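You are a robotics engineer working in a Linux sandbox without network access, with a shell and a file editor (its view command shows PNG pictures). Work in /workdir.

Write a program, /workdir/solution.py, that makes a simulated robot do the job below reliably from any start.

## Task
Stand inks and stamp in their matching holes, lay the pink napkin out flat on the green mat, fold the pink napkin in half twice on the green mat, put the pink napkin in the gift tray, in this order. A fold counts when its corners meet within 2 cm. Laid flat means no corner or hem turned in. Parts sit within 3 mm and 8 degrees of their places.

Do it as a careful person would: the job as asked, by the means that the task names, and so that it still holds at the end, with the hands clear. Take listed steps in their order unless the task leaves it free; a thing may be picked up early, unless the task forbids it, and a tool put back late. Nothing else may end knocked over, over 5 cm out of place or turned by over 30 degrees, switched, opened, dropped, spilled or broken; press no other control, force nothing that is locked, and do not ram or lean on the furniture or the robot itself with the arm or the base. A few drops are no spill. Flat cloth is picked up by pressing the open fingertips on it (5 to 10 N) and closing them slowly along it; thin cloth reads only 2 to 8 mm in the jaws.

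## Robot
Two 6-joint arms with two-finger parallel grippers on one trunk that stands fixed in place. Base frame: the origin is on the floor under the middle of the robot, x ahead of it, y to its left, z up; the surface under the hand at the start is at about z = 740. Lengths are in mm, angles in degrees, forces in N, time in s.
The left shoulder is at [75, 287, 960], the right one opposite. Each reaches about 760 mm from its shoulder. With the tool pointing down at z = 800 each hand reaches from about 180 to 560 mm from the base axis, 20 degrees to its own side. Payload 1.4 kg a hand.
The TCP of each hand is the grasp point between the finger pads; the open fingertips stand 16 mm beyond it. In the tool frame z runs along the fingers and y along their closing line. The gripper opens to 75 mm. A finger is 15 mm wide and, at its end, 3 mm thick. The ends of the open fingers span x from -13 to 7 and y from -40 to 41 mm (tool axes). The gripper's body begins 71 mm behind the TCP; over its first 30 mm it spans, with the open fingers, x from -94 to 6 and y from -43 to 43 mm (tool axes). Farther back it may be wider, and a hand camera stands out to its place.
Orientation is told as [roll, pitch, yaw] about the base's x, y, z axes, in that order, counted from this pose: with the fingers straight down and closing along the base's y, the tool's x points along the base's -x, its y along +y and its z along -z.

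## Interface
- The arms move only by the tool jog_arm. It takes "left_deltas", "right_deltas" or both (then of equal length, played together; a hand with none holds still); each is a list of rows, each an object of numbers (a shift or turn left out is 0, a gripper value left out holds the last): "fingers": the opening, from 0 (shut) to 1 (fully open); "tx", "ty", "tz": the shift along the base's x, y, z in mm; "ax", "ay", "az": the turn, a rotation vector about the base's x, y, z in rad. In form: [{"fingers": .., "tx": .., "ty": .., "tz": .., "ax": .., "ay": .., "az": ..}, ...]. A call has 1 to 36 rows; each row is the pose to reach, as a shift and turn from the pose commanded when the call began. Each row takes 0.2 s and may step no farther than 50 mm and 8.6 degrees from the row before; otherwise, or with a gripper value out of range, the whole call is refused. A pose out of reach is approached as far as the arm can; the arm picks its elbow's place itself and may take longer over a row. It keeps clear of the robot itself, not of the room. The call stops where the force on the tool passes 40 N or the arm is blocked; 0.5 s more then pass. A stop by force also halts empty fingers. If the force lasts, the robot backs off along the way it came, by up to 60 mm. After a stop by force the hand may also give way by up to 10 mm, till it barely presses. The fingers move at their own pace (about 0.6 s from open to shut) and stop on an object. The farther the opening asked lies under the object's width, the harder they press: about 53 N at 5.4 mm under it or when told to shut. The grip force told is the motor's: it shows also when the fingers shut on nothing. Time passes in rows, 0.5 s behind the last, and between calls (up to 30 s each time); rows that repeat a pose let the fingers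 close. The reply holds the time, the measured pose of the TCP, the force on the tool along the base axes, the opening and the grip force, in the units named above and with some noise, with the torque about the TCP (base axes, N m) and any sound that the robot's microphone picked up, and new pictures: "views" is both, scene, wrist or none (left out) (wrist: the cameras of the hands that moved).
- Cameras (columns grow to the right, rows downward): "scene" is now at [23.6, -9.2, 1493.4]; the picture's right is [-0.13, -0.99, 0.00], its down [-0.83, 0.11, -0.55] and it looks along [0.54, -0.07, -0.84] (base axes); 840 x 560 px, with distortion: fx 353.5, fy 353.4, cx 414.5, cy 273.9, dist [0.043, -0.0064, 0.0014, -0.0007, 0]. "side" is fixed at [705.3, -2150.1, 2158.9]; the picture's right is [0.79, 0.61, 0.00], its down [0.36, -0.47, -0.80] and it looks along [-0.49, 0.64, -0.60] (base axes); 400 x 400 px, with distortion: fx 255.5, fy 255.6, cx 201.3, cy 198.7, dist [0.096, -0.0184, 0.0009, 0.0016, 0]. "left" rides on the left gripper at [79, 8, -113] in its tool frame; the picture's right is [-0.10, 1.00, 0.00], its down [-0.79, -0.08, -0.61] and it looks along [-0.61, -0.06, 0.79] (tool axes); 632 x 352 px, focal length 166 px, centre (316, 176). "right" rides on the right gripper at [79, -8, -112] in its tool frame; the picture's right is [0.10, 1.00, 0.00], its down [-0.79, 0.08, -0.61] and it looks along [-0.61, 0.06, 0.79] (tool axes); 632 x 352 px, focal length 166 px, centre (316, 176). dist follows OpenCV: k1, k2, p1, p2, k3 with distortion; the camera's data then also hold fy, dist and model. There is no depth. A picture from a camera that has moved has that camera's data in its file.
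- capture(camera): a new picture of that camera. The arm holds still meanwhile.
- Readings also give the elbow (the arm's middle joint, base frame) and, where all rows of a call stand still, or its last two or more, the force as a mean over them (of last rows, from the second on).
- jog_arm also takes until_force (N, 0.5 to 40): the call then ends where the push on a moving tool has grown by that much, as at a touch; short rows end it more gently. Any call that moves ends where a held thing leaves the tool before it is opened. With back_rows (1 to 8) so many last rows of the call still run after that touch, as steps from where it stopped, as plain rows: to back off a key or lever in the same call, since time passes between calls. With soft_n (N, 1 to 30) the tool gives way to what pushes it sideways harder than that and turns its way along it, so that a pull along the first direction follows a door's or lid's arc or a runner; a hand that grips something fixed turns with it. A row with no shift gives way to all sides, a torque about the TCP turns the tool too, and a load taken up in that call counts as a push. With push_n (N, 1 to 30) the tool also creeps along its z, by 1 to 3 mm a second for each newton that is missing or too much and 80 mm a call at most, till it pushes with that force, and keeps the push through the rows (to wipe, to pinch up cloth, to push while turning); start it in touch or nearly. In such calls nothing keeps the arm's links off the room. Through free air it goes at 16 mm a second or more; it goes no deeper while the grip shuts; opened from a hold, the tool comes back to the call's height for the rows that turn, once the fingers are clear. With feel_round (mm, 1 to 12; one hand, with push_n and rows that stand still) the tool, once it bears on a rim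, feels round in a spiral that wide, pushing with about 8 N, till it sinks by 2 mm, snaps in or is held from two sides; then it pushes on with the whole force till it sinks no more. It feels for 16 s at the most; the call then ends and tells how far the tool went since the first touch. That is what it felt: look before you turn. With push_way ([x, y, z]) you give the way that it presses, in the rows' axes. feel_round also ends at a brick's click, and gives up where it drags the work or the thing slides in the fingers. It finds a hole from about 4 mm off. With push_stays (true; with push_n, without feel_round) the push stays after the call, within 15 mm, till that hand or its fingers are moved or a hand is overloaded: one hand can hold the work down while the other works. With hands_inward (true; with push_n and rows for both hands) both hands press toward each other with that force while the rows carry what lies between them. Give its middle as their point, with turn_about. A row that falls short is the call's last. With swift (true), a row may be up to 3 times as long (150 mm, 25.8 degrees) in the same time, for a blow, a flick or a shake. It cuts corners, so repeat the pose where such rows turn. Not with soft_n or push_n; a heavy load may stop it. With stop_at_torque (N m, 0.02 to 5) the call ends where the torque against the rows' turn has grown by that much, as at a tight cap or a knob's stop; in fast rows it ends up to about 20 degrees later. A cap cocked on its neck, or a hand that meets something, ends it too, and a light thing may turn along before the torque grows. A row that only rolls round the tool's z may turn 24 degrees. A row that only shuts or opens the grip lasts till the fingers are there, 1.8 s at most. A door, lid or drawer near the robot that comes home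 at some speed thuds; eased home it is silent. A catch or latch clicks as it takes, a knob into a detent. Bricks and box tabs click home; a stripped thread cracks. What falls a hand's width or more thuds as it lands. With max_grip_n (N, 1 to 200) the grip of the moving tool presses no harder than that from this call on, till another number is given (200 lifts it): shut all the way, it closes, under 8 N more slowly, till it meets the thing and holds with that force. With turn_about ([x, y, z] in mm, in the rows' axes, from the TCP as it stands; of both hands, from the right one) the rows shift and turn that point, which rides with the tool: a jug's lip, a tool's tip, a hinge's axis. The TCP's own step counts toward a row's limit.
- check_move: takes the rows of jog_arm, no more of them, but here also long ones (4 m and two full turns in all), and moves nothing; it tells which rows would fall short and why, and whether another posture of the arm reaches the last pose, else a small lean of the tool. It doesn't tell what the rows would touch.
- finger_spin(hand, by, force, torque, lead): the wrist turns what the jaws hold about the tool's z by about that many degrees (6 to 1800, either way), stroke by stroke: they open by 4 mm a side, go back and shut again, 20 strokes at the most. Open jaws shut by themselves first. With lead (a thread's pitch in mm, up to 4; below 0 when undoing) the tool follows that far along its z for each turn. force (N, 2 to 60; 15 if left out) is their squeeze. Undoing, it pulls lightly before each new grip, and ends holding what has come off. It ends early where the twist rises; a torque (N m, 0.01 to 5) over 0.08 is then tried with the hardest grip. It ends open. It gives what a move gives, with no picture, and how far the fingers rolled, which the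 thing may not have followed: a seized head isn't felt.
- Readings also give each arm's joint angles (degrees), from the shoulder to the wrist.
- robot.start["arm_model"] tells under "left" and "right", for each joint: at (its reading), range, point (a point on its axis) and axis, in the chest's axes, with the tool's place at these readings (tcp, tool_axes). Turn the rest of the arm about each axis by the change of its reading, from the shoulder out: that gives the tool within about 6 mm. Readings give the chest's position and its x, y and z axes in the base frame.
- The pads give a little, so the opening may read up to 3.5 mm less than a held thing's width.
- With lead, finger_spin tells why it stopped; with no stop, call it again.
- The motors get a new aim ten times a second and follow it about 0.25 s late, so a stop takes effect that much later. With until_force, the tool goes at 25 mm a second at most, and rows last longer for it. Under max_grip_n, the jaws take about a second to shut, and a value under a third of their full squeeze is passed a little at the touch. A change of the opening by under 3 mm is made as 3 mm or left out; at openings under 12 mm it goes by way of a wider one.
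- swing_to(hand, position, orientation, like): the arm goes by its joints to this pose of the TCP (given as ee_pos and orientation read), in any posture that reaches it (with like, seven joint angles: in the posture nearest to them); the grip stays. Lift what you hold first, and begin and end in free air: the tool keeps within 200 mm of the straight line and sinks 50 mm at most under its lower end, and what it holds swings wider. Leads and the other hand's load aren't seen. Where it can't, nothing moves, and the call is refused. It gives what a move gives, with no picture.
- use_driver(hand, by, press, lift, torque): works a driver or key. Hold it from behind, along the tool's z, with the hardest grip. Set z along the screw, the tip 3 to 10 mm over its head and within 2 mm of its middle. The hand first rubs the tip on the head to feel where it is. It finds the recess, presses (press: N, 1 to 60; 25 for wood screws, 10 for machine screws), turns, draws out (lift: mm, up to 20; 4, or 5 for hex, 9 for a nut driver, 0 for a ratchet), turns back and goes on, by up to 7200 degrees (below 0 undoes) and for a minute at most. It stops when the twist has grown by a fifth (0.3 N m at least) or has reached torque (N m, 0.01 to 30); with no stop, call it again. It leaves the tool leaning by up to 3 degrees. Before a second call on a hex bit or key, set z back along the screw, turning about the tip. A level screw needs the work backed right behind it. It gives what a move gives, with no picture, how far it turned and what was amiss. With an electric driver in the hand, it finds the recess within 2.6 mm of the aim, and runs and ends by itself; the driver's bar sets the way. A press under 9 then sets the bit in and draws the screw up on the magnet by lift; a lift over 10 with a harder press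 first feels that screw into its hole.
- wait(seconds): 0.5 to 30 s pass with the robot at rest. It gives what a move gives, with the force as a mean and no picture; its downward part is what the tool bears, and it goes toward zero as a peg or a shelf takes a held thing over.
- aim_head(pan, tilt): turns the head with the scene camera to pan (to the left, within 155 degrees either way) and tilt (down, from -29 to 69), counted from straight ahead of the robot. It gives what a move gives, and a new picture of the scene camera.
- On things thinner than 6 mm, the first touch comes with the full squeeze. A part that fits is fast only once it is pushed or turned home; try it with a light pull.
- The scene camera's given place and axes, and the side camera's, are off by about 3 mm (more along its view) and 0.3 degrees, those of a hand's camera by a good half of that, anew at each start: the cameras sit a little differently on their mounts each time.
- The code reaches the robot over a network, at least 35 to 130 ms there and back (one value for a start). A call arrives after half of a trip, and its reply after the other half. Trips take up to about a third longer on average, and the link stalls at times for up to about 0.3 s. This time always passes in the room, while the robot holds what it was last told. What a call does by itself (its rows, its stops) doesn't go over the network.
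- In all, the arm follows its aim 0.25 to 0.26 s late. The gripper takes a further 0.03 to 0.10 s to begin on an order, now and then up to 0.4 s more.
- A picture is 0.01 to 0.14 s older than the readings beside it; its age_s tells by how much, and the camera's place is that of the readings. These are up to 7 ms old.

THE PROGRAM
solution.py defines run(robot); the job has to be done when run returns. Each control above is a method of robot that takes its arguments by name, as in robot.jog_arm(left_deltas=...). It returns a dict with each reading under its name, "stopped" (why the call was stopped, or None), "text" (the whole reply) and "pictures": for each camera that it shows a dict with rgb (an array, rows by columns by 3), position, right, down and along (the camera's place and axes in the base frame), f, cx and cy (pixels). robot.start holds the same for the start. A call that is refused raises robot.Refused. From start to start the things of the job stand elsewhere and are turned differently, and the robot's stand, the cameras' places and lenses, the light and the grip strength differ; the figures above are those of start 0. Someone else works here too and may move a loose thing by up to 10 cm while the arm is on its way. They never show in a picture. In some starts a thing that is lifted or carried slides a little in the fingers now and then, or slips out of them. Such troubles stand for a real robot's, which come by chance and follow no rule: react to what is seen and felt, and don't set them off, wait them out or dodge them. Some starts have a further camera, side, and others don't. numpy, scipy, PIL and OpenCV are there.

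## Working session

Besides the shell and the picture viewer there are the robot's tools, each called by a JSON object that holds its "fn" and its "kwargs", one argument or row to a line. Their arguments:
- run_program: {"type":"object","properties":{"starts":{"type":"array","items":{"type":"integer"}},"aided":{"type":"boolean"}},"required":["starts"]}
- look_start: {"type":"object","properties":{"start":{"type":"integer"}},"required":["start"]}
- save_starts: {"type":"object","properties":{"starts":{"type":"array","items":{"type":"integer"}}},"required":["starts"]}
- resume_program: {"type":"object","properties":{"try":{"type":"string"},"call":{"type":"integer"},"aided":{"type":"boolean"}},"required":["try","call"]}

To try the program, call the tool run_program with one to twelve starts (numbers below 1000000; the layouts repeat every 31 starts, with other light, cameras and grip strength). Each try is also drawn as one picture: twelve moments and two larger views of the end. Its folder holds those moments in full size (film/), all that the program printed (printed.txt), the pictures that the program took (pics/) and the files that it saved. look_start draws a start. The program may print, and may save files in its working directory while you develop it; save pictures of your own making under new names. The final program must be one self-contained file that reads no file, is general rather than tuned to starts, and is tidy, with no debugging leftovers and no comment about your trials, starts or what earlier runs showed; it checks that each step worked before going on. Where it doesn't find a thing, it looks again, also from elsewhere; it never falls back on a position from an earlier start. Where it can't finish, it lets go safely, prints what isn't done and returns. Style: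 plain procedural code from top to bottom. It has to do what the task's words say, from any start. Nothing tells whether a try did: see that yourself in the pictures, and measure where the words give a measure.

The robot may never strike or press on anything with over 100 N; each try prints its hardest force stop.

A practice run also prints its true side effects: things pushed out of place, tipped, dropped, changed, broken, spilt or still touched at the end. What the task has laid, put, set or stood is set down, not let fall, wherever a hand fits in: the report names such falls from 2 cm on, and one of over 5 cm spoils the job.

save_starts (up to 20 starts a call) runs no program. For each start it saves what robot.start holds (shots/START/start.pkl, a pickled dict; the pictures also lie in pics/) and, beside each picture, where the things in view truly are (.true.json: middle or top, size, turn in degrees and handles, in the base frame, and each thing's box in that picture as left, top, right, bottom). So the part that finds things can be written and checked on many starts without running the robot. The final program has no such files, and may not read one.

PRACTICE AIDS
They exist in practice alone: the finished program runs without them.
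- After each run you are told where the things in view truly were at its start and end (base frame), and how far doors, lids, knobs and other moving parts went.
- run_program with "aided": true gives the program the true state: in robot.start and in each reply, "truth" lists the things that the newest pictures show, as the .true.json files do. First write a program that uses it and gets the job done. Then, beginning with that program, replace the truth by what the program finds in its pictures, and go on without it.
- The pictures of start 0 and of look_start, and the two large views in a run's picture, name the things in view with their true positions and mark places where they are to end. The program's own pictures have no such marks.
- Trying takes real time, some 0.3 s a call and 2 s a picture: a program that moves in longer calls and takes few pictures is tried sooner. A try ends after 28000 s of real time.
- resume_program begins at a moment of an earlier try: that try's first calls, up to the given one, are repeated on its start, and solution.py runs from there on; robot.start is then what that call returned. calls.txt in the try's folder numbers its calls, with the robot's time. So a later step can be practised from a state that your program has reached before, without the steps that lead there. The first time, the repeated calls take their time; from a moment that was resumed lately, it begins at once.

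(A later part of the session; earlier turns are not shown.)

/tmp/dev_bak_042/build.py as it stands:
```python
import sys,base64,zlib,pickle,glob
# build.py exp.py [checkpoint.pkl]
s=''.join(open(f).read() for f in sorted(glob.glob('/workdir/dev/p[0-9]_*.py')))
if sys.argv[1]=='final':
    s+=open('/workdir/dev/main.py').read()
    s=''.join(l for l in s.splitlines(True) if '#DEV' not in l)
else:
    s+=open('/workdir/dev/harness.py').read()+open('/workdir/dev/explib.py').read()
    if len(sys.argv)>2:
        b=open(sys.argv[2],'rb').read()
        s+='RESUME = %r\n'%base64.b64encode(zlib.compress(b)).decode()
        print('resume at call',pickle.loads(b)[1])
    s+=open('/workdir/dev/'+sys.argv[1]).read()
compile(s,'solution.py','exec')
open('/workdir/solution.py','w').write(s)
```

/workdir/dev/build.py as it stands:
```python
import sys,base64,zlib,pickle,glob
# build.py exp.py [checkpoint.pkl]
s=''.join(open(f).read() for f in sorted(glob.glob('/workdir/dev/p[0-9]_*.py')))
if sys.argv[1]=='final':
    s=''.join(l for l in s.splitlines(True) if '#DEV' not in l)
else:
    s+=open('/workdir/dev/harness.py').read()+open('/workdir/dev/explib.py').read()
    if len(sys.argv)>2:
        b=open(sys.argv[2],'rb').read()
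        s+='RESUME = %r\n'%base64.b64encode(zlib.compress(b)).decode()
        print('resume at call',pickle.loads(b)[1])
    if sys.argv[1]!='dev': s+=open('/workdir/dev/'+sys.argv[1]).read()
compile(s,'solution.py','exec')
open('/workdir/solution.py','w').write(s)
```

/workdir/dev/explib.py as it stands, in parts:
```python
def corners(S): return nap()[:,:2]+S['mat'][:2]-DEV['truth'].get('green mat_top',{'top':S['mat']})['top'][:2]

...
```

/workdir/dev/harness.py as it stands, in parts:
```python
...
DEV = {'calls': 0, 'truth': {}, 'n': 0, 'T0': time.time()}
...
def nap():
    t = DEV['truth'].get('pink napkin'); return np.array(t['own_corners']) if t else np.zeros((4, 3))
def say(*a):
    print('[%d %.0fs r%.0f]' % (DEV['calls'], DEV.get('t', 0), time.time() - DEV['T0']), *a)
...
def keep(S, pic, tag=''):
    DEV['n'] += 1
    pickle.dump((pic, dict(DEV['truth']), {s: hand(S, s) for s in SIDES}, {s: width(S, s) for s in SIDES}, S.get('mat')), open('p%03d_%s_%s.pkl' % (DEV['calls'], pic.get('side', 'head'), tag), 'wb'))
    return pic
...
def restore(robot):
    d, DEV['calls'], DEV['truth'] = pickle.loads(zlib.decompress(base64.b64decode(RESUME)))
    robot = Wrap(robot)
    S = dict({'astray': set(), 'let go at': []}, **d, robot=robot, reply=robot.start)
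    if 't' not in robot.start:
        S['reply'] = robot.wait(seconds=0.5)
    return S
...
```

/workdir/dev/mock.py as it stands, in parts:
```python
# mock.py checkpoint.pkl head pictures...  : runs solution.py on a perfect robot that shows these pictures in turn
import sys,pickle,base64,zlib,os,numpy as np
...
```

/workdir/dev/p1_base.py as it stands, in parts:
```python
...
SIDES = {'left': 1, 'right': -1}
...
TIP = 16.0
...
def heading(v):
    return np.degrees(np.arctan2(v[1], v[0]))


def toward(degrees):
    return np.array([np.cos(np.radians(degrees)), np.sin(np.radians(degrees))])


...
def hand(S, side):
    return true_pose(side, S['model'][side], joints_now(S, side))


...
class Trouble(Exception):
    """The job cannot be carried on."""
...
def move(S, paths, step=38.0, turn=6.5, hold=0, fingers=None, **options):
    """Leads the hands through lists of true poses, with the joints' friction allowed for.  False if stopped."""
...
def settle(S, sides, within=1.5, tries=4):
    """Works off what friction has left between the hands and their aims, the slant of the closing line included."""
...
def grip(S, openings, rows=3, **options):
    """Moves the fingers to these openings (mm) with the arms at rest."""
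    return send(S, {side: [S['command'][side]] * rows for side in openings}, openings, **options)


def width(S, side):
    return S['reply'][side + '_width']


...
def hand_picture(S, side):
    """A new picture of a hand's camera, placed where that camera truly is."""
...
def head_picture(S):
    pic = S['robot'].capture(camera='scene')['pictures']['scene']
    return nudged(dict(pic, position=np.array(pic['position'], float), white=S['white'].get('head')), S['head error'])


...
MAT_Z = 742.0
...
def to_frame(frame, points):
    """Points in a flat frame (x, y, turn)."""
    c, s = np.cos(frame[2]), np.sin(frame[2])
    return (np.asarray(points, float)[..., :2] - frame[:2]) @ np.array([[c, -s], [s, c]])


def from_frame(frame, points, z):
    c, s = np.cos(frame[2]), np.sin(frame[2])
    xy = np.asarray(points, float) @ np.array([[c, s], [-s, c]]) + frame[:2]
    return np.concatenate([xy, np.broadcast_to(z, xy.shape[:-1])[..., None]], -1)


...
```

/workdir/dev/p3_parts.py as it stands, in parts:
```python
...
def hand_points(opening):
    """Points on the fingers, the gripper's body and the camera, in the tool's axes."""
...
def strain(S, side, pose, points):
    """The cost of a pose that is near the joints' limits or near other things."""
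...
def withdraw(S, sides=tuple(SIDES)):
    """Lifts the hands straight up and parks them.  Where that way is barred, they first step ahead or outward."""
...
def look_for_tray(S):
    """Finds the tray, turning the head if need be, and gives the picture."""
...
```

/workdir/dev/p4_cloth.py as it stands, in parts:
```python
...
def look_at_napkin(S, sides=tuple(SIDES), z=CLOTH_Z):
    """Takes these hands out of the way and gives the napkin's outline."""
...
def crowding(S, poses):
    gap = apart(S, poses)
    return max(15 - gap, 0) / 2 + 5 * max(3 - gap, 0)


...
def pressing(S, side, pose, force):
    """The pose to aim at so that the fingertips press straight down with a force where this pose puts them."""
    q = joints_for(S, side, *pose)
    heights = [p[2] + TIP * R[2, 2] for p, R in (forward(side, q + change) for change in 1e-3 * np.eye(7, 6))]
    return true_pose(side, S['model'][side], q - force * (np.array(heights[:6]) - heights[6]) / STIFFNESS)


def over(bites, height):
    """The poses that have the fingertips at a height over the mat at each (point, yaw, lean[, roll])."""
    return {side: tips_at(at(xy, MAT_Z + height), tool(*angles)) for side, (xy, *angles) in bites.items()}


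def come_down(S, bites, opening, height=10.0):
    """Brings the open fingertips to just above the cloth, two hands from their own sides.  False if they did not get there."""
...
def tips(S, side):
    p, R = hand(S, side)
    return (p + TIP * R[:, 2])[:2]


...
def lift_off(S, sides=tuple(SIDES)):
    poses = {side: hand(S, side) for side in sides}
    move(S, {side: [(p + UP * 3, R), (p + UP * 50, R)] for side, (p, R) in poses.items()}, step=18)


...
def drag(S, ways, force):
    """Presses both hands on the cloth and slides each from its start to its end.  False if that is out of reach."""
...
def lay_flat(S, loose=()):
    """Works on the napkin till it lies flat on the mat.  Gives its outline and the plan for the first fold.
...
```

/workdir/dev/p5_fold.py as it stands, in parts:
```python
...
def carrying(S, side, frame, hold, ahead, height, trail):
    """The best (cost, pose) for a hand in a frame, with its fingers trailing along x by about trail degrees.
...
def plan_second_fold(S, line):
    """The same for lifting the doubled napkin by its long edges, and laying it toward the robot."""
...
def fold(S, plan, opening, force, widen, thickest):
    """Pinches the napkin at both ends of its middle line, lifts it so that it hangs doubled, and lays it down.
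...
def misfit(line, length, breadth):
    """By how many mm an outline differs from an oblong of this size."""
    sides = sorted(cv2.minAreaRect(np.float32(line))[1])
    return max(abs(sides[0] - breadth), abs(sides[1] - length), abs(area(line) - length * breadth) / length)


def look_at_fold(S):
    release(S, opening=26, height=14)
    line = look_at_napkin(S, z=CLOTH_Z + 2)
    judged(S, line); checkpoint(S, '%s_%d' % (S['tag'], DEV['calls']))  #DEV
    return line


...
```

View /tmp/a.png

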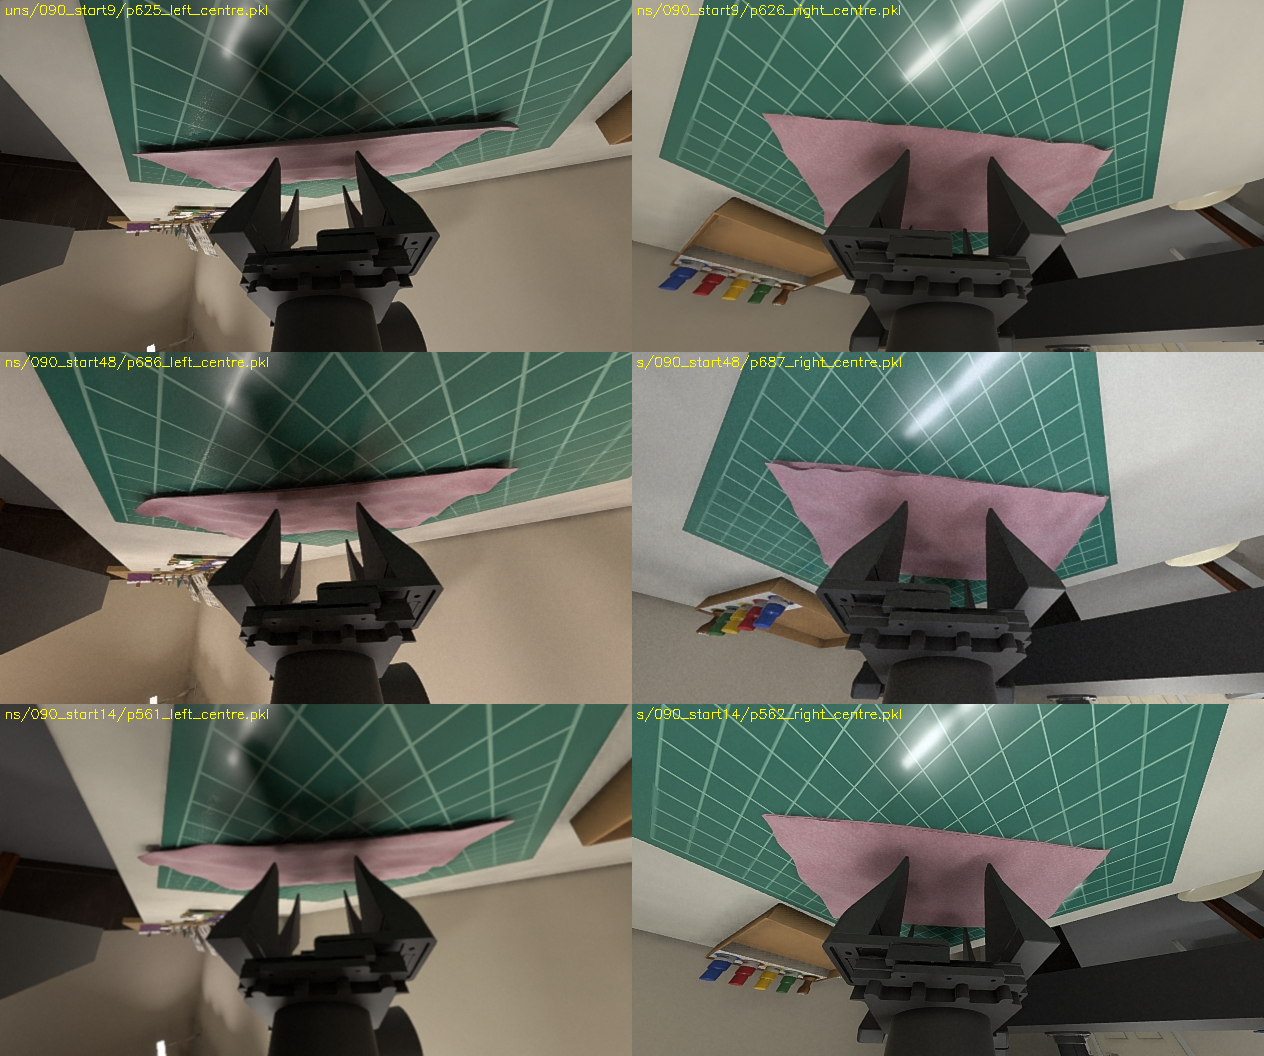

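```bash
cd /workdir/dev; for d in ../runs/090_start*; do echo -n "$d "; grep -E "checkpoint (parts|flat|fold1)" $d/printed.txt | head -3 | sed 's/checkpoint//' | tr '\n' ' '; echo; done; grep -A14 -E "^\[[0-9 sr]+\] fold .*'left': \[5" ../runs/090_start14/printed.txt | head -18 | cut -c1-200; sed -n 1,136p p3_parts.py; cat mock.py; cat exp61.py; df -h /workdir | tail -1
```

```text
../runs/090_start12 [308 457s r385]  parts [483 794s r997]  flat483 [523 869s r1104]  fold1_523 
../runs/090_start14 [305 450s r345]  parts [514 832s r917]  flat514 [553 905s r1025]  fold1_553 
../runs/090_start18 [317 467s r365]  parts [555 938s r1225]  flat555 [587 999s r1319]  fold1_587 
../runs/090_start19 [299 450s r375]  parts [442 726s r844]  flat442 [479 795s r968]  fold1_479 
../runs/090_start2 [327 482s r395]  parts [543 884s r1100]  flat543 [573 947s r1200]  fold1_573 
../runs/090_start31 [317 457s r354]  parts [510 836s r1016]  flat510 [543 896s r1106]  fold1_543 
../runs/090_start38 [309 454s r349]  parts [565 926s r1014]  flat565 [601 998s r1129]  fold1_601 
../runs/090_start4 [310 462s r385]  parts [432 690s r767]  flat432 [458 750s r857]  fold1_458 
../runs/090_start47 [312 467s r391]  parts 
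../runs/090_start48 [308 464s r361]  parts [645 1115s r1460]  flat645 [678 1181s r1554]  fold1_678 
../runs/090_start8 [324 461s r384]  parts [533 847s r1074]  flat533 [566 908s r1176]  fold1_566 
../runs/090_start9 [373 544s r440]  parts [580 931s r1112]  flat580 [617 994s r1206]  fold1_617 
[553 905s r1025] fold 14 [388.   11.5  48. ] [380.  -23.1 -10. ] {'left': [57.0, -90.0, 36.0], 'right': [-57.0, 90.0, 8.0]} (300, 156, 44)
[553 905s r1025] before [[159, 158, -158, -153], [-77, -78, -75, -73]] [1 1 1 2] [25.7, 25.8] [[2, 3, -2], [2, -3, -3]]
[561 921s r1036] centred left 164.4 176.7
[562 922s r1037] centred right 158.6 161.3
stopped: stopped in row 4 (right hand): the held thing left the tool; the commanded pose is now the measured one
[572 945s r1102] pinch 70 10 [('l', [346, 50, -42, 36]), ('r', [431, -26, 138, 8])] [[[1, 0], [1, -1]]] [2.4, 2.6]
[572 945s r1102] pinched [[111, 125, -133, -123], [-84, -77, -67, -68]] [1 1 1 4] [2.4, 2.6] [[5, -3, 4], [1, -2, 0]]
[575 953s r1130] hanging [[310, 310, 306, 300], [-85, -72, -70, -72]] [42 20 15 27] [2.4, 2.6] [[-2, 0, -3], [1, -4, -1]]
[576 955s r1139] touched [[162, 180, 172, 157], [-86, -74, -74, -75]] [8 1 3 2] [2.4, 2.6] [[-7, 0, -9], [-3, 0, -7]]
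[578 958s r1157] laid [[124, 141, 141, 126], [-73, -60, -58, -64]] [1 3 2 1] [2.4, 2.6] [[-8, -1, -3], [-1, 3, -4]]
NOTE 581 ['left hand out of reach, approached as far as the arm can: row 2 (row 2: the arm would meet the other arm; short by 39.0 mm and 0.0 degrees)']
[582 962s r1172] swing refused left
NOTE 583 ['left hand out of reach, approached as far as the arm can: row 3 (row 3: the arm would meet the other arm; short by 40.0 mm and 3.0 degrees)']
[590 976s r1184] fold2 open 0.27 top 772.0 [[486, -113, 743], [505, -103, 746], [505, -102, 745], [490, -105, 743]] 
[590 976s r1184] JUDGE fold2 [21 15  1  8 22 15] rect [166 170] area 162 sides [171 167 160 155] [[124, 141, 141, 126], [-73, -59, -58, -64]] [1 4 3 1]
--
[826 1412s r1893] fold 13 [395.7   9.   48.8] [380.  -23.1   0. ] {'left': [58.0, -90.0, 36.0], 'right': [-58.0, 90.0, 4.0]} (300, 156, 44)
[826 1412s r1893] before [[158, -154, -159, 153], [-73, -78, -76, -74]] [6 1 5 4] [22.1, 25.7] [[1, -1, -2], [3, -3, -4]]


# ---------------------------------------------------------------- keeping clear of things

WALL_FROM_MAT = 545.0
TRUNK_X = 165.0
TRUNK_Z = 842.0
CAMERA = np.array([79.0, 0.0, -112.0])
# Balls that make up an arm with its joints at zero, as (x, y, z, radius), for each link from the shoulder out.
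ARM_BALLS = ([], [(73, 0, 1139, 58)], [(95, 0, 1277, 83), (220, 0, 1292, 42)],
             [(322, 0, 1280, 54), (327, 0, 1212, 37), (385, 0, 1208, 38)], [(309, 0, 1179, 30)],
             [(370, 0, 1120, 12), (286, 28, 1115, 14), (286, -28, 1115, 14), (200, 0, 1162, 22), (281, 0, 1070, 12)])


def hand_points(opening):
    """Points on the fingers, the gripper's body and the camera, in the tool's axes."""
    points = [(7 - share * (20 + 0.8 * (TIP - z)), way * (opening / 2 + outer * thick), z)
              for z, thick in ((16, 3), (6, 7), (-4, 11), (-14, 15), (-26, 21), (-40, 30), (-55, 38))
              for share in (0, 0.33, 0.67, 1) for way in (-1, 1) for outer in (0, 1)]
    return np.vstack([points, grid([-94, -70, -45, -20, 6], [-43, -20, 0, 20, 43], [-71]),
                      grid([62, 85, 108], [-26, 0, 26], [-95, -140])])


def off_tray(S, points):
    """How far points are from the tray, seen from above."""
    return np.linalg.norm(np.maximum(np.abs(to_frame(S['tray'], points)) - TRAY_HALF, 0), axis=-1)


def within_floor(S, points):
    """How far points are inside the walls round the tray's free floor, seen from above."""
    return (FLOOR_HALF - np.abs(to_frame(S['tray'], points) - FLOOR_MIDDLE)).min(-1)


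def room(S, side, pose, points, spared=None):
    """How far these points of the hand, and the arm, keep from the table, wall, trunk, tray and standing things."""
    p, R = pose
    body, points = points[:, 2] < -60, points @ R.T + p
    pan, shoulder, elbow, wrist = joints_for(S, side, p, R)[:4]
    link = rot([0, 0, pan]) @ rot([0, shoulder + elbow + wrist, 0])
    motors = p + R @ [-44, 0, -166] + np.array([[105, 0, 0], [0, 0, 74], [0, 0, -50]]) @ link.T
    gaps = [points[body, 2].min() - MAT_Z,
            S['mat'][1] + WALL_FROM_MAT - max(points[:, 1].max(), motors[:, 1].max() + 45),
            np.maximum(points[:, 0] - TRUNK_X, points[:, 2] - TRUNK_Z).min(),
            (np.linalg.norm(points[:, :2] - arm_base(side), axis=1) - np.interp(points[:, 2], (920, 960), (62, 90))).min(),
            np.max([off_tray(S, points), within_floor(S, points), points[:, 2] - RIM_Z + 6], 0).min()]
    posts = [(*foot[:2], 13, foot[2] + 40) for colour, foot in S['feet'].items() if colour != spared]
    posts += [(*foot[:2], 11.5, foot[2] + 58) for colour, foot in S['feet'].items() if colour != spared]
    for x, y, radius, top in posts + S['heap']:
        gaps.append(np.maximum(np.hypot(points[:, 0] - x, points[:, 1] - y) - radius, points[:, 2] - top).min())
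    return min(gaps)


def apart(S, poses):
    """How far the arms keep from each other with the hands in these poses."""
    balls = {}
    for side, pose in poses.items():
        R, t, balls[side] = np.eye(3), np.array([0.0, 300.0 * SIDES[side], 0.0]), []
        for point, axis, angle, link in zip(JOINT_POINTS, JOINT_AXES, joints_for(S, side, *pose), ARM_BALLS):
            turn = rot(axis * angle)
            t, R = R @ (point - turn @ point) + t, R @ turn
            balls[side] += [(*(R @ ball[:3] + t), ball[3]) for ball in link]
    left, right = np.array(balls['left'])[:, None], np.array(balls['right'])
    return (np.linalg.norm((left - right)[..., :3], axis=2) - (left + right)[..., 3]).min()


def strain(S, side, pose, points):
    """The cost of a pose that is near the joints' limits or near other things."""
    spare = margin(S, side, *pose)
    if spare < 2:
        return np.inf
    gap = room(S, side, pose, points)
    return 0.6 * max(10 - spare, 0) + max(9 - gap, 0) + 20 * max(2 - gap, 0)


def best_grasp(S, side, colour, foot, leans, grips, picking):
    """The cheapest (cost, yaw, lean, grip) for holding a part that stands at foot.  For picking it has to be in sight."""
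    bearing = heading(foot[:2] - arm_base(side))
    best = (np.inf, None, None, None)
    for height, size in grips:
        points = hand_points(size + (20 if picking else 8))
        for turn, lean in grid(np.arange(-90, 91, 10), leans):
            cost = abs(turn) / 12 + abs(lean - 12) / 5 + (height - 28) / 2 + 4 * S['setbacks'][colour] * S['dice'].random()
            cost += 4 * max(-SIDES[side] * bearing - 62, 0)
            if cost < best[0]:
                R = tool(bearing + turn, lean)
                low, high = tips_at(foot + UP * height, R), tips_at(foot + UP * (height + 70), R)
                spare = min(margin(S, side, *low), margin(S, side, *high))
                if spare > 3:
                    gap = min(room(S, side, low, points, colour), room(S, side, high, points, colour))
                    cost += 0.6 * max(14 - spare, 0) + 0.8 * max(10 - gap, 0) + 5 * max(3 - gap, 0)
                    for p in (low[0], high[0])[:2 * picking]:
                        sight = np.linspace(CAMERA, R.T @ (foot - p), 20)[:-2]
                        cost += 1.5 * np.clip(8 - room(S, side, (p, R), sight, colour), 0, 12)
                    best = min(best, (cost, bearing + turn, lean, (height, size)), key=lambda entry: entry[0])
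    return best


def round_the_base(side, start, goal):
    """Poses from start to goal on a way that keeps off the arm's own base."""
    way = []
    for share in np.linspace(0, 1, 2 + int(np.linalg.norm(goal[0] - start[0]) / 80))[1:]:
        p, R = between(start, goal, share)
        outward = p[:2] - arm_base(side)
        least = min(300, np.linalg.norm(start[0][:2] - arm_base(side)) + 500 * share,
                    np.linalg.norm(goal[0][:2] - arm_base(side)) + 500 * (1 - share))
        way.append((at(arm_base(side) + unit(outward) * max(np.linalg.norm(outward), least), p[2]), R))
    return way


def travel(S, side, goal, clear=870.0, **options):
    """Takes an empty hand up, across and down to a pose, its fingertips at least this high on the way."""
    start = S['aim'][side]
    first, last = [(at(p, max(p[2], clear - TIP * R[2, 2])), R) for p, R in (start, goal)]
    way = [first] if start[0][2] < first[0][2] - 5 else []
    if first[0][2] > last[0][2] + 120:
        first = at(0.3 * start[0] + 0.7 * goal[0], last[0][2] + 70), between(start, goal, 0.7)[1]
        way.append(first)
    return move(S, {side: way + round_the_base(side, first, last) + [goal]}, step=42, **options)


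def withdraw(S, sides=tuple(SIDES)):
    """Lifts the hands straight up and parks them.  Where that way is barred, they first step ahead or outward."""
    for step in ((0, 0, 0), (38, 0, 16), (8, 38, 16), (30, 24, 16)):
        paths = {}
        for side in sides:
            p, R = S['aim'][side]
            if np.linalg.norm(p - parked(side)[0]) > 25:
                p = p + np.multiply(step, [1, SIDES[side], 1])
                paths[side] = [(p, R)] * any(step) + [(at(p, max(p[2], 880)), R), parked(side)]
        if not paths or move(S, paths, step=44, hold=1):
            break
    for side in S['astray'] & set(sides):
        start_afresh(S, side)


# ---------------------------------------------------------------- standing the inks and the stamp in their holes
# mock.py checkpoint.pkl head pictures...  : runs solution.py on a perfect robot that shows these pictures in turn
import sys,pickle,base64,zlib,os,numpy as np
src=open('/workdir/solution.py').read();G={};exec(compile(src,'solution.py','exec'),G)
ck=open(sys.argv[1],'rb').read();G['RESUME']=base64.b64encode(zlib.compress(ck)).decode();S0=pickle.loads(ck)[0]
pics=[pickle.load(open(f,'rb'))[0] for f in sys.argv[2:]];os.chdir('/tmp/x')
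Rot=G['Rotation'];DOWN=G['DOWN']
class Mock:
    Refused=ValueError
    def __init__(s):
        s.pose={k:G['forward'](k,S0['command'][k]) for k in ('left','right')};s.w=dict(left=75,right=75);s.t=0;s.start=s.reply()
    def reply(s):
        r={'t':s.t,'stopped':None,'text':'t: 0','pictures':{k:s.pic(k) for k in s.pose}}
        for k,(p,R) in s.pose.items():
            r[k+'_ee_pos']=list(p);r[k+'_orientation']=list(Rot.from_matrix(R@DOWN).as_euler('xyz',degrees=True));r[k+'_width']=s.w[k];r[k+'_force']=[0,0,0];r[k+"_joint angles"]=[0]*7
        return r
    def pic(s,k):
        p,R=s.pose[k];A=R@np.array([[0,1,0],[-.79,0,-.61],[-.61,0,.79]]).T
        return dict(rgb=np.zeros((352,632,3),np.uint8),position=p+R@[79,0,-112],right=A[:,0],down=A[:,1],along=A[:,2],f=166,cx=316,cy=176)
    def swing_to(s,**k): return s.reply()
    def jog_arm(s,**k):
        for side in s.pose:
            rows=k.get(side+'_deltas')
            if not rows: continue
            p0,R0=last=s.pose[side];assert len(rows)<=36
            for r in rows:
                p=p0+[r.get(a,0) for a in('tx','ty','tz')];R=G['rot']([r.get(a,0) for a in('ax','ay','az')])@R0
                assert np.linalg.norm(p-last[0])<=(150 if k.get("swift") else 50) and np.degrees(np.linalg.norm(G['rotvec'](R@last[1].T)))<=(25.8 if k.get("swift") else 8.6)
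                last=p,R
                if 'fingers' in r: s.w[side]=max(75*r['fingers'],1.5)
            s.pose[side]=last;n=len(rows)
            if os.environ.get('V'): print('   ',side,n,(p+16*R[:,2]).round(),np.degrees(G['inverse'](side,p,R)).round(),s.w[side])
        s.t+=0.2*n+0.6;return s.reply()
    def wait(s,**k): return s.reply()
    def aim_head(s,**k): return s.capture()
    def capture(s,**k):
        r=s.reply();r['pictures']={'scene':G['nudged'](pics.pop(0) if len(pics)>1 else pics[0],-S0['head error'])};return r
G['run'](Mock())
def run(robot):
    S=restore(robot);look_for_tray(S)
    line=look_at_napkin(S)
    comb(S,line,1);comb(S,line,-1);square_up(S,line,15);square_up(S,line,-15)
    print(touch_up(S,line,9,['pull',('iron',1)]),touch_up(S,line,9,['pull',('iron',1),('iron',-1)]))
    plan=plan_first_fold(S,line);fold(S,plan,44,7,3,1)
    S['tag']='x';fold_twice(S)
/dev/vda        252G   13G   69G  16% /
```

```bash
cd /workdir/dev; cat > exp62.py <<'E'
DEV['limit']=2250
def tframe(S,ref):
    C=corners(S);o=np.argsort(to_frame(ref,C)[:,0]);n,f=C[o[:2]].mean(0),C[o[2:]].mean(0);yaw=heading(f-n)
    return np.r_[(n+f)/2+76*toward(yaw+90),np.radians(yaw)],np.linalg.norm(f-n)
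def snap(S,fr): return to_frame(fr,corners(S)).T.round(1).tolist()+[(nap()[:,2]-742).round().tolist()]
def two_bites(S,fr,along,insets,opening,want):
    points=hand_points(opening);best=(np.inf,None)
    for right in sorted(range(0,29,4),key=lambda r:abs(r-want)):
        for left in range(12,49,4):
            if not 36<=left+right<=64 or abs(right-want)+left/6>best[0]: continue
            b={'left':(from_frame(fr,[along,78-insets[0]],0)[:2],np.degrees(fr[2])-90,left),'right':(from_frame(fr,[along,insets[1]-78],0)[:2],np.degrees(fr[2])+90,right)}
            c=sum(max(strain(S,s,over(b,z)[s],points) for z in (-10,50)) for s in SIDES)
            if c<30: best=min(best,(c+3*crowding(S,over(b,-6))+abs(right-want)+left/6,b),key=lambda e:e[0])
    return best[1] if best[0]<60 else None
def press2(S,bites,F):
    return move(S,{s:[pose,pressing(S,s,pose,F[s])] for s,pose in over(bites,0).items()},step=10,hold=2)
def close2(S,bites,F,to,speed,R):
    for k in range(6):
        rows=max(round((max(width(S,s) for s in bites)-to)/speed)+1,2)
        steps={s:np.linspace(width(S,s),to,rows+1)[1:] for s in bites}
        if grip(S,{s:np.where(v<4,0,v) for s,v in steps.items()},rows=rows): break
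        R.setdefault('stops',[]).append([width(S,s) for s in bites])
        if F: press2(S,bites,F)
def hm(S,bites): return [np.r_[to_frame(np.r_[0,0,np.radians(b[1])],tips(S,s)-b[0]),(lambda p,R:p[2]+TIP*R[2,2]-MAT_Z)(*hand(S,s)),np.degrees(hand(S,s)[1][2,1])].round(1).tolist() for s,b in bites.items()]
def draw_out(S,fr):
    fr,L=tframe(S,fr);R=dict(v='reset',a=snap(S,fr));withdraw(S)
    ways={s:(from_frame(fr,[g*(L/2-45),-10],0)[:2],from_frame(fr,[g*(156-45+8),-10],0)[:2]) for s,g in SIDES.items()}
    drag(S,ways,6);R['b']=snap(S,fr);say('TRIAL',R)
    S['tag']='reset';look_at_napkin(S)
def pre_gather(S,fr,along,R,pick):
    R.update(y=pick([0,12,25]),lean=pick([4,16,28]),F0=pick([5,10,18]),to=pick([0,15,30]),op0=pick([60,72]))
    b={'left':(from_frame(fr,[along,R['y']],0)[:2],np.degrees(fr[2])-90,R['lean'])};F={'left':R['F0']}
    if strain(S,'left',over(b,-10)['left'],hand_points(72))>40: return None
    withdraw(S,['right']);come_down(S,b,R['op0']);R['a']=snap(S,fr);press2(S,b,F);R['m0']=hm(S,b)
    close2(S,b,F,R['to'],5,R);R['g']=snap(S,fr);R['w0']=width(S,'left')
    return b
def trial(S,fr,n,pick):
    fr,L=tframe(S,fr)
    if L<298: draw_out(S,fr);fr,L=tframe(S,fr)
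    v=pick([1,1,1,1,1,2,3,3]);along=19.5*pick([-1,0,0,1]);insets=pick([18,24,32]),pick([18,24])
    R=dict(v=v,n=n,along=along,insets=insets,opening=pick([52,60,70]) if v!=2 else 70,speed=pick([3,5,9]) if v==1 else 5)
    F=R['F']={'left':pick([6,10,16]),'right':pick([3,6,10,16,24])}
    bites=two_bites(S,fr,along,insets,R['opening'],pick([4,12,20,28]))
    if bites is None: return say('no bites')
    R['leans']=[b[2] for b in bites.values()]
    if v==3:
        b=pre_gather(S,fr,along,R,pick)
        if b is None: return say('no pre')
        move(S,over(b,7),hold=1);grip(S,{'left':40});move(S,over(b,60),step=20);R['g2']=snap(S,fr)
        keep(S,hand_picture(S,'left'),'arch');R['opening']=pick([44,56]);F=R['F']=pick([None,{'left':4,'right':4}])
        move(S,over({'left':bites['left']},70))
    come_down(S,bites,R['opening'])
    if v!=3: R['a']=snap(S,fr)
    if F: press2(S,bites,F)
    else: move(S,over(bites,5),hold=1);settle(S,bites,1.5,2)
    R['p']=snap(S,fr);R['m']=hm(S,bites);pics=v==3 or n%3==0
    if pics: keep(S,hand_picture(S,'right'),'pressed')
    if v==2:
        close2(S,bites,F,28,5,R);R['g']=snap(S,fr);move(S,over(bites,14),hold=2);R['g2']=snap(S,fr)
        move(S,over(bites,5),hold=1);settle(S,bites,1.5,2);R['m2']=hm(S,bites);F=None
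    close2(S,bites,F,0,R['speed'],R);R['c']=snap(S,fr);R['w']=[width(S,s) for s in SIDES];R['mc']=hm(S,bites)
    if pics: keep(S,hand_picture(S,'right'),'closed')
    if v!=1:
        move(S,over(bites,45),step=14,hold=1);R['l']=snap(S,fr);keep(S,hand_picture(S,'right'),'lifted');F={'left':5,'right':5};press2(S,bites,F)
    grip(S,dict.fromkeys(SIDES,np.linspace(10,R['opening'] if v==1 else 72,7)),rows=8)
    move(S,over(bites,20),step=14);R['o']=snap(S,fr);say('TRIAL',R)
    if v!=1: lift_off(S)
def lone_fold(S,fr,pick):
    fr,L=tframe(S,fr);R=dict(v=4);S['tag']='lone'
    line=look_at_napkin(S);plan=plan_second_fold(S,line)
    if not plan[0]<np.inf: return
    _,frame,_,stages,start=plan
    def pk(o): return 0 if 0 in o else 16 if 16 in o else 72 if 72 in o else 10
    b=pre_gather(S,fr,0,R,pk);hold=(0,-90,16)
    move(S,over(b,28),step=12,hold=1)
    def sweep(way,**k): return move(S,{'left':[carrying(S,'left',w,hold,*st)[1] for w,st in way]},**k)
    ahead,height,trail=stages[0];top=np.r_[from_frame(frame,[ahead,0],0)[:2],frame[2]]
    up=[(fr+(top-fr)*s,(0,height+20*(1-s**2),trail*s)) for s in np.linspace(0,1,7)]
    sweep([(fr,(0,height/2,0)),up[0]],step=24);sweep(up[1:],step=26,turn=5,hold=3);R['h']=snap(S,frame);keep(S,head_picture(S),'lonehang')
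    sweep([(frame,np.add(a,np.subtract(c,a)*s)) for a,c in zip(stages,stages[1:]) for s in (0.5,1)],step=26,hold=2)
    R['laid']=snap(S,frame);say('TRIAL',R);grip(S,{'left':22});sweep([(frame,(-39,16,stages[-1][2]))],step=10);S['last']=frame;look_at_fold(S)
def fold_twice(S):
    for _ in range(3):
        line,plan=lay_flat(S);S['tag']='fold1';fold(S,plan,44,7,3,12);line=look_at_fold(S)
        if misfit(line,316,158)<25: break
    trials(S,line)
def trials(S,line):
    rng=np.random.default_rng();pick=lambda o:o[rng.integers(len(o))]
    fr=plan_second_fold(S,line)[4];n=0
    while time.time()-DEV['T0']<DEV.get('until',2000) and n<DEV.get('most',99):
        trial(S,fr,n,pick);n+=1
    draw_out(S,fr);lone_fold(S,fr,pick)
    raise Trouble('end of experiment')
E
cat exp62.py > exp63.py; cat >> exp63.py <<'E'
def run(robot):
    S=restore(robot);look_for_tray(S);DEV['most']=14
    trials(S,look_at_napkin(S))
E
python3 build.py exp63.py ../runs/090_start14/ck_fold1_553.pkl; time python3 mock.py ../runs/090_start14/ck_fold1_553.pkl ../runs/090_start14/p553_head_fold1.pkl 2>&1 | cut -c1-330 | tail -32
```

```text
resume at call 553
[576 37s r1] TRIAL {'v': 2, 'n': 0, 'along': 0.0, 'insets': (18, 24), 'opening': 70, 'speed': 5, 'F': {'left': 10, 'right': 3}, 'leans': [40, 4], 'a': [[157.3, 156.6, -159.1, -154.8], [-75.7, -76.3, -77.3, -74.7], [1.0, 1.0, 1.0, 2.0]], 'p': [[157.3, 156.6, -159.1, -154.8], [-75.7, -76.3, -77.3, -74.7], [1.0, 1.0, 1.0, 2.0]], 'm
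[586 52s r1] TRIAL {'v': 1, 'n': 1, 'along': -19.5, 'insets': (18, 18), 'opening': 70, 'speed': 9, 'F': {'left': 6, 'right': 10}, 'leans': [24, 24], 'a': [[157.3, 156.6, -159.1, -154.8], [-75.7, -76.3, -77.3, -74.7], [1.0, 1.0, 1.0, 2.0]], 'p': [[157.3, 156.6, -159.1, -154.8], [-75.7, -76.3, -77.3, -74.7], [1.0, 1.0, 1.0, 2.0]],
[617 105s r1] TRIAL {'v': 3, 'n': 2, 'along': -19.5, 'insets': (32, 18), 'opening': 44, 'speed': 5, 'F': None, 'leans': [32, 24], 'y': 12, 'lean': 16, 'F0': 10, 'to': 15, 'op0': 72, 'a': [[157.3, 156.6, -159.1, -154.8], [-75.7, -76.3, -77.3, -74.7], [1.0, 1.0, 1.0, 2.0]], 'm0': [[-50.0, 2.0, -38.9, 0.1]], 'g': [[157.3, 156.6, -1
[629 126s r2] TRIAL {'v': 1, 'n': 3, 'along': 0.0, 'insets': (24, 18), 'opening': 70, 'speed': 3, 'F': {'left': 6, 'right': 16}, 'leans': [40, 4], 'a': [[157.3, 156.6, -159.1, -154.8], [-75.7, -76.3, -77.3, -74.7], [1.0, 1.0, 1.0, 2.0]], 'p': [[157.3, 156.6, -159.1, -154.8], [-75.7, -76.3, -77.3, -74.7], [1.0, 1.0, 1.0, 2.0]], '
[660 181s r2] TRIAL {'v': 3, 'n': 4, 'along': 0.0, 'insets': (24, 24), 'opening': 44, 'speed': 5, 'F': None, 'leans': [40, 12], 'y': 0, 'lean': 4, 'F0': 18, 'to': 15, 'op0': 60, 'a': [[157.3, 156.6, -159.1, -154.8], [-75.7, -76.3, -77.3, -74.7], [1.0, 1.0, 1.0, 2.0]], 'm0': [[-42.4, 0.5, -62.1, 0.8]], 'g': [[157.3, 156.6, -159.1
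[670 198s r2] TRIAL {'v': 1, 'n': 5, 'along': 19.5, 'insets': (32, 24), 'opening': 52, 'speed': 9, 'F': {'left': 6, 'right': 24}, 'leans': [40, 12], 'a': [[157.3, 156.6, -159.1, -154.8], [-75.7, -76.3, -77.3, -74.7], [1.0, 1.0, 1.0, 2.0]], 'p': [[157.3, 156.6, -159.1, -154.8], [-75.7, -76.3, -77.3, -74.7], [1.0, 1.0, 1.0, 2.0]],
[681 217s r2] TRIAL {'v': 1, 'n': 6, 'along': 0.0, 'insets': (18, 24), 'opening': 60, 'speed': 3, 'F': {'left': 16, 'right': 6}, 'leans': [40, 4], 'a': [[157.3, 156.6, -159.1, -154.8], [-75.7, -76.3, -77.3, -74.7], [1.0, 1.0, 1.0, 2.0]], 'p': [[157.3, 156.6, -159.1, -154.8], [-75.7, -76.3, -77.3, -74.7], [1.0, 1.0, 1.0, 2.0]], '
[690 234s r2] TRIAL {'v': 1, 'n': 7, 'along': 19.5, 'insets': (32, 24), 'opening': 52, 'speed': 5, 'F': {'left': 16, 'right': 6}, 'leans': [36, 20], 'a': [[157.3, 156.6, -159.1, -154.8], [-75.7, -76.3, -77.3, -74.7], [1.0, 1.0, 1.0, 2.0]], 'p': [[157.3, 156.6, -159.1, -154.8], [-75.7, -76.3, -77.3, -74.7], [1.0, 1.0, 1.0, 2.0]],
[718 285s r2] TRIAL {'v': 3, 'n': 8, 'along': 0.0, 'insets': (32, 24), 'opening': 56, 'speed': 5, 'F': {'left': 4, 'right': 4}, 'leans': [28, 28], 'y': 25, 'lean': 28, 'F0': 18, 'to': 30, 'op0': 72, 'a': [[157.3, 156.6, -159.1, -154.8], [-75.7, -76.3, -77.3, -74.7], [1.0, 1.0, 1.0, 2.0]], 'm0': [[-104.7, 1.1, -57.7, 0.4]], 'g': 
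[730 303s r2] TRIAL {'v': 1, 'n': 9, 'along': 0.0, 'insets': (32, 24), 'opening': 52, 'speed': 9, 'F': {'left': 10, 'right': 3}, 'leans': [40, 4], 'a': [[157.3, 156.6, -159.1, -154.8], [-75.7, -76.3, -77.3, -74.7], [1.0, 1.0, 1.0, 2.0]], 'p': [[157.3, 156.6, -159.1, -154.8], [-75.7, -76.3, -77.3, -74.7], [1.0, 1.0, 1.0, 2.0]], '
[739 317s r2] TRIAL {'v': 1, 'n': 10, 'along': 19.5, 'insets': (24, 18), 'opening': 52, 'speed': 5, 'F': {'left': 6, 'right': 6}, 'leans': [36, 12], 'a': [[157.3, 156.6, -159.1, -154.8], [-75.7, -76.3, -77.3, -74.7], [1.0, 1.0, 1.0, 2.0]], 'p': [[157.3, 156.6, -159.1, -154.8], [-75.7, -76.3, -77.3, -74.7], [1.0, 1.0, 1.0, 2.0]],
[756 344s r3] TRIAL {'v': 2, 'n': 11, 'along': 0.0, 'insets': (24, 18), 'opening': 70, 'speed': 5, 'F': {'left': 16, 'right': 10}, 'leans': [36, 12], 'a': [[157.3, 156.6, -159.1, -154.8], [-75.7, -76.3, -77.3, -74.7], [1.0, 1.0, 1.0, 2.0]], 'p': [[157.3, 156.6, -159.1, -154.8], [-75.7, -76.3, -77.3, -74.7], [1.0, 1.0, 1.0, 2.0]]
[768 365s r3] TRIAL {'v': 1, 'n': 12, 'along': 19.5, 'insets': (32, 18), 'opening': 60, 'speed': 3, 'F': {'left': 16, 'right': 10}, 'leans': [32, 24], 'a': [[157.3, 156.6, -159.1, -154.8], [-75.7, -76.3, -77.3, -74.7], [1.0, 1.0, 1.0, 2.0]], 'p': [[157.3, 156.6, -159.1, -154.8], [-75.7, -76.3, -77.3, -74.7], [1.0, 1.0, 1.0, 2.0]
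[777 381s r3] TRIAL {'v': 1, 'n': 13, 'along': 19.5, 'insets': (18, 18), 'opening': 60, 'speed': 9, 'F': {'left': 6, 'right': 24}, 'leans': [24, 24], 'a': [[157.3, 156.6, -159.1, -154.8], [-75.7, -76.3, -77.3, -74.7], [1.0, 1.0, 1.0, 2.0]], 'p': [[157.3, 156.6, -159.1, -154.8], [-75.7, -76.3, -77.3, -74.7], [1.0, 1.0, 1.0, 2.0]]
[787 402s r3] dragged [[5, 5, -1, 2], [-5, -5, -2, -3]] [312   1 315   5 316 311]
[788 404s r3] TRIAL {'v': 'reset', 'a': [[157.3, 156.6, -159.1, -154.8], [-75.7, -76.3, -77.3, -74.7], [1.0, 1.0, 1.0, 2.0]], 'b': [[157.3, 156.6, -159.1, -154.8], [-75.7, -76.3, -77.3, -74.7], [1.0, 1.0, 1.0, 2.0]]}
[790 407s r3] reset open 0.51 top 753.0 [[548, 81, 743], [548, 80, 743], [335, -153, 743], [336, -148, 744]] 
[791 407s r3] lone open 0.51 top 753.0 [[548, 81, 743], [548, 80, 743], [335, -153, 743], [336, -148, 744]] 
[804 435s r4] TRIAL {'v': 4, 'y': 0, 'lean': 16, 'F0': 10, 'to': 0, 'op0': 72, 'a': [[157.3, 156.6, -159.1, -154.8], [-75.7, -76.3, -77.3, -74.7], [1.0, 1.0, 1.0, 2.0]], 'm0': [[-50.6, -2.2, -41.0, -0.3]], 'g': [[157.3, 156.6, -159.1, -154.8], [-75.7, -76.3, -77.3, -74.7], [1.0, 1.0, 1.0, 2.0]], 'w0': 1.5, 'h': [[151.2, 151.3, -
[811 445s r4] lone open 0.51 top 753.0 [[548, 81, 743], [548, 80, 743], [335, -153, 743], [336, -148, 744]] 
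[811 445s r4] JUDGE lone [  1   5 315 312 316 311] rect [158 320] area 221 sides [319 152 315 155] [[151, 151, -18, -18], [129, 128, -138, -133]] [1 1 1 2]
[811 445s r4] checkpoint lone_811
Traceback (most recent call last):
  File "/workdir/dev/mock.py", line 37, in <module>
    G['run'](Mock())
    ~~~~~~~~^^^^^^^^
  File "solution.py", line 2490, in run
    trials(S,look_at_napkin(S))
    ~~~~~~^^^^^^^^^^^^^^^^^^^^^
  File "solution.py", line 2487, in trials
    raise Trouble('end of experiment')
Trouble: end of experiment
real	0m4.476s
user	0m4.152s
sys	0m0.248s
```

```bash
cd /workdir/dev; python3 build.py exp62.py
```

```text
(no output)
```

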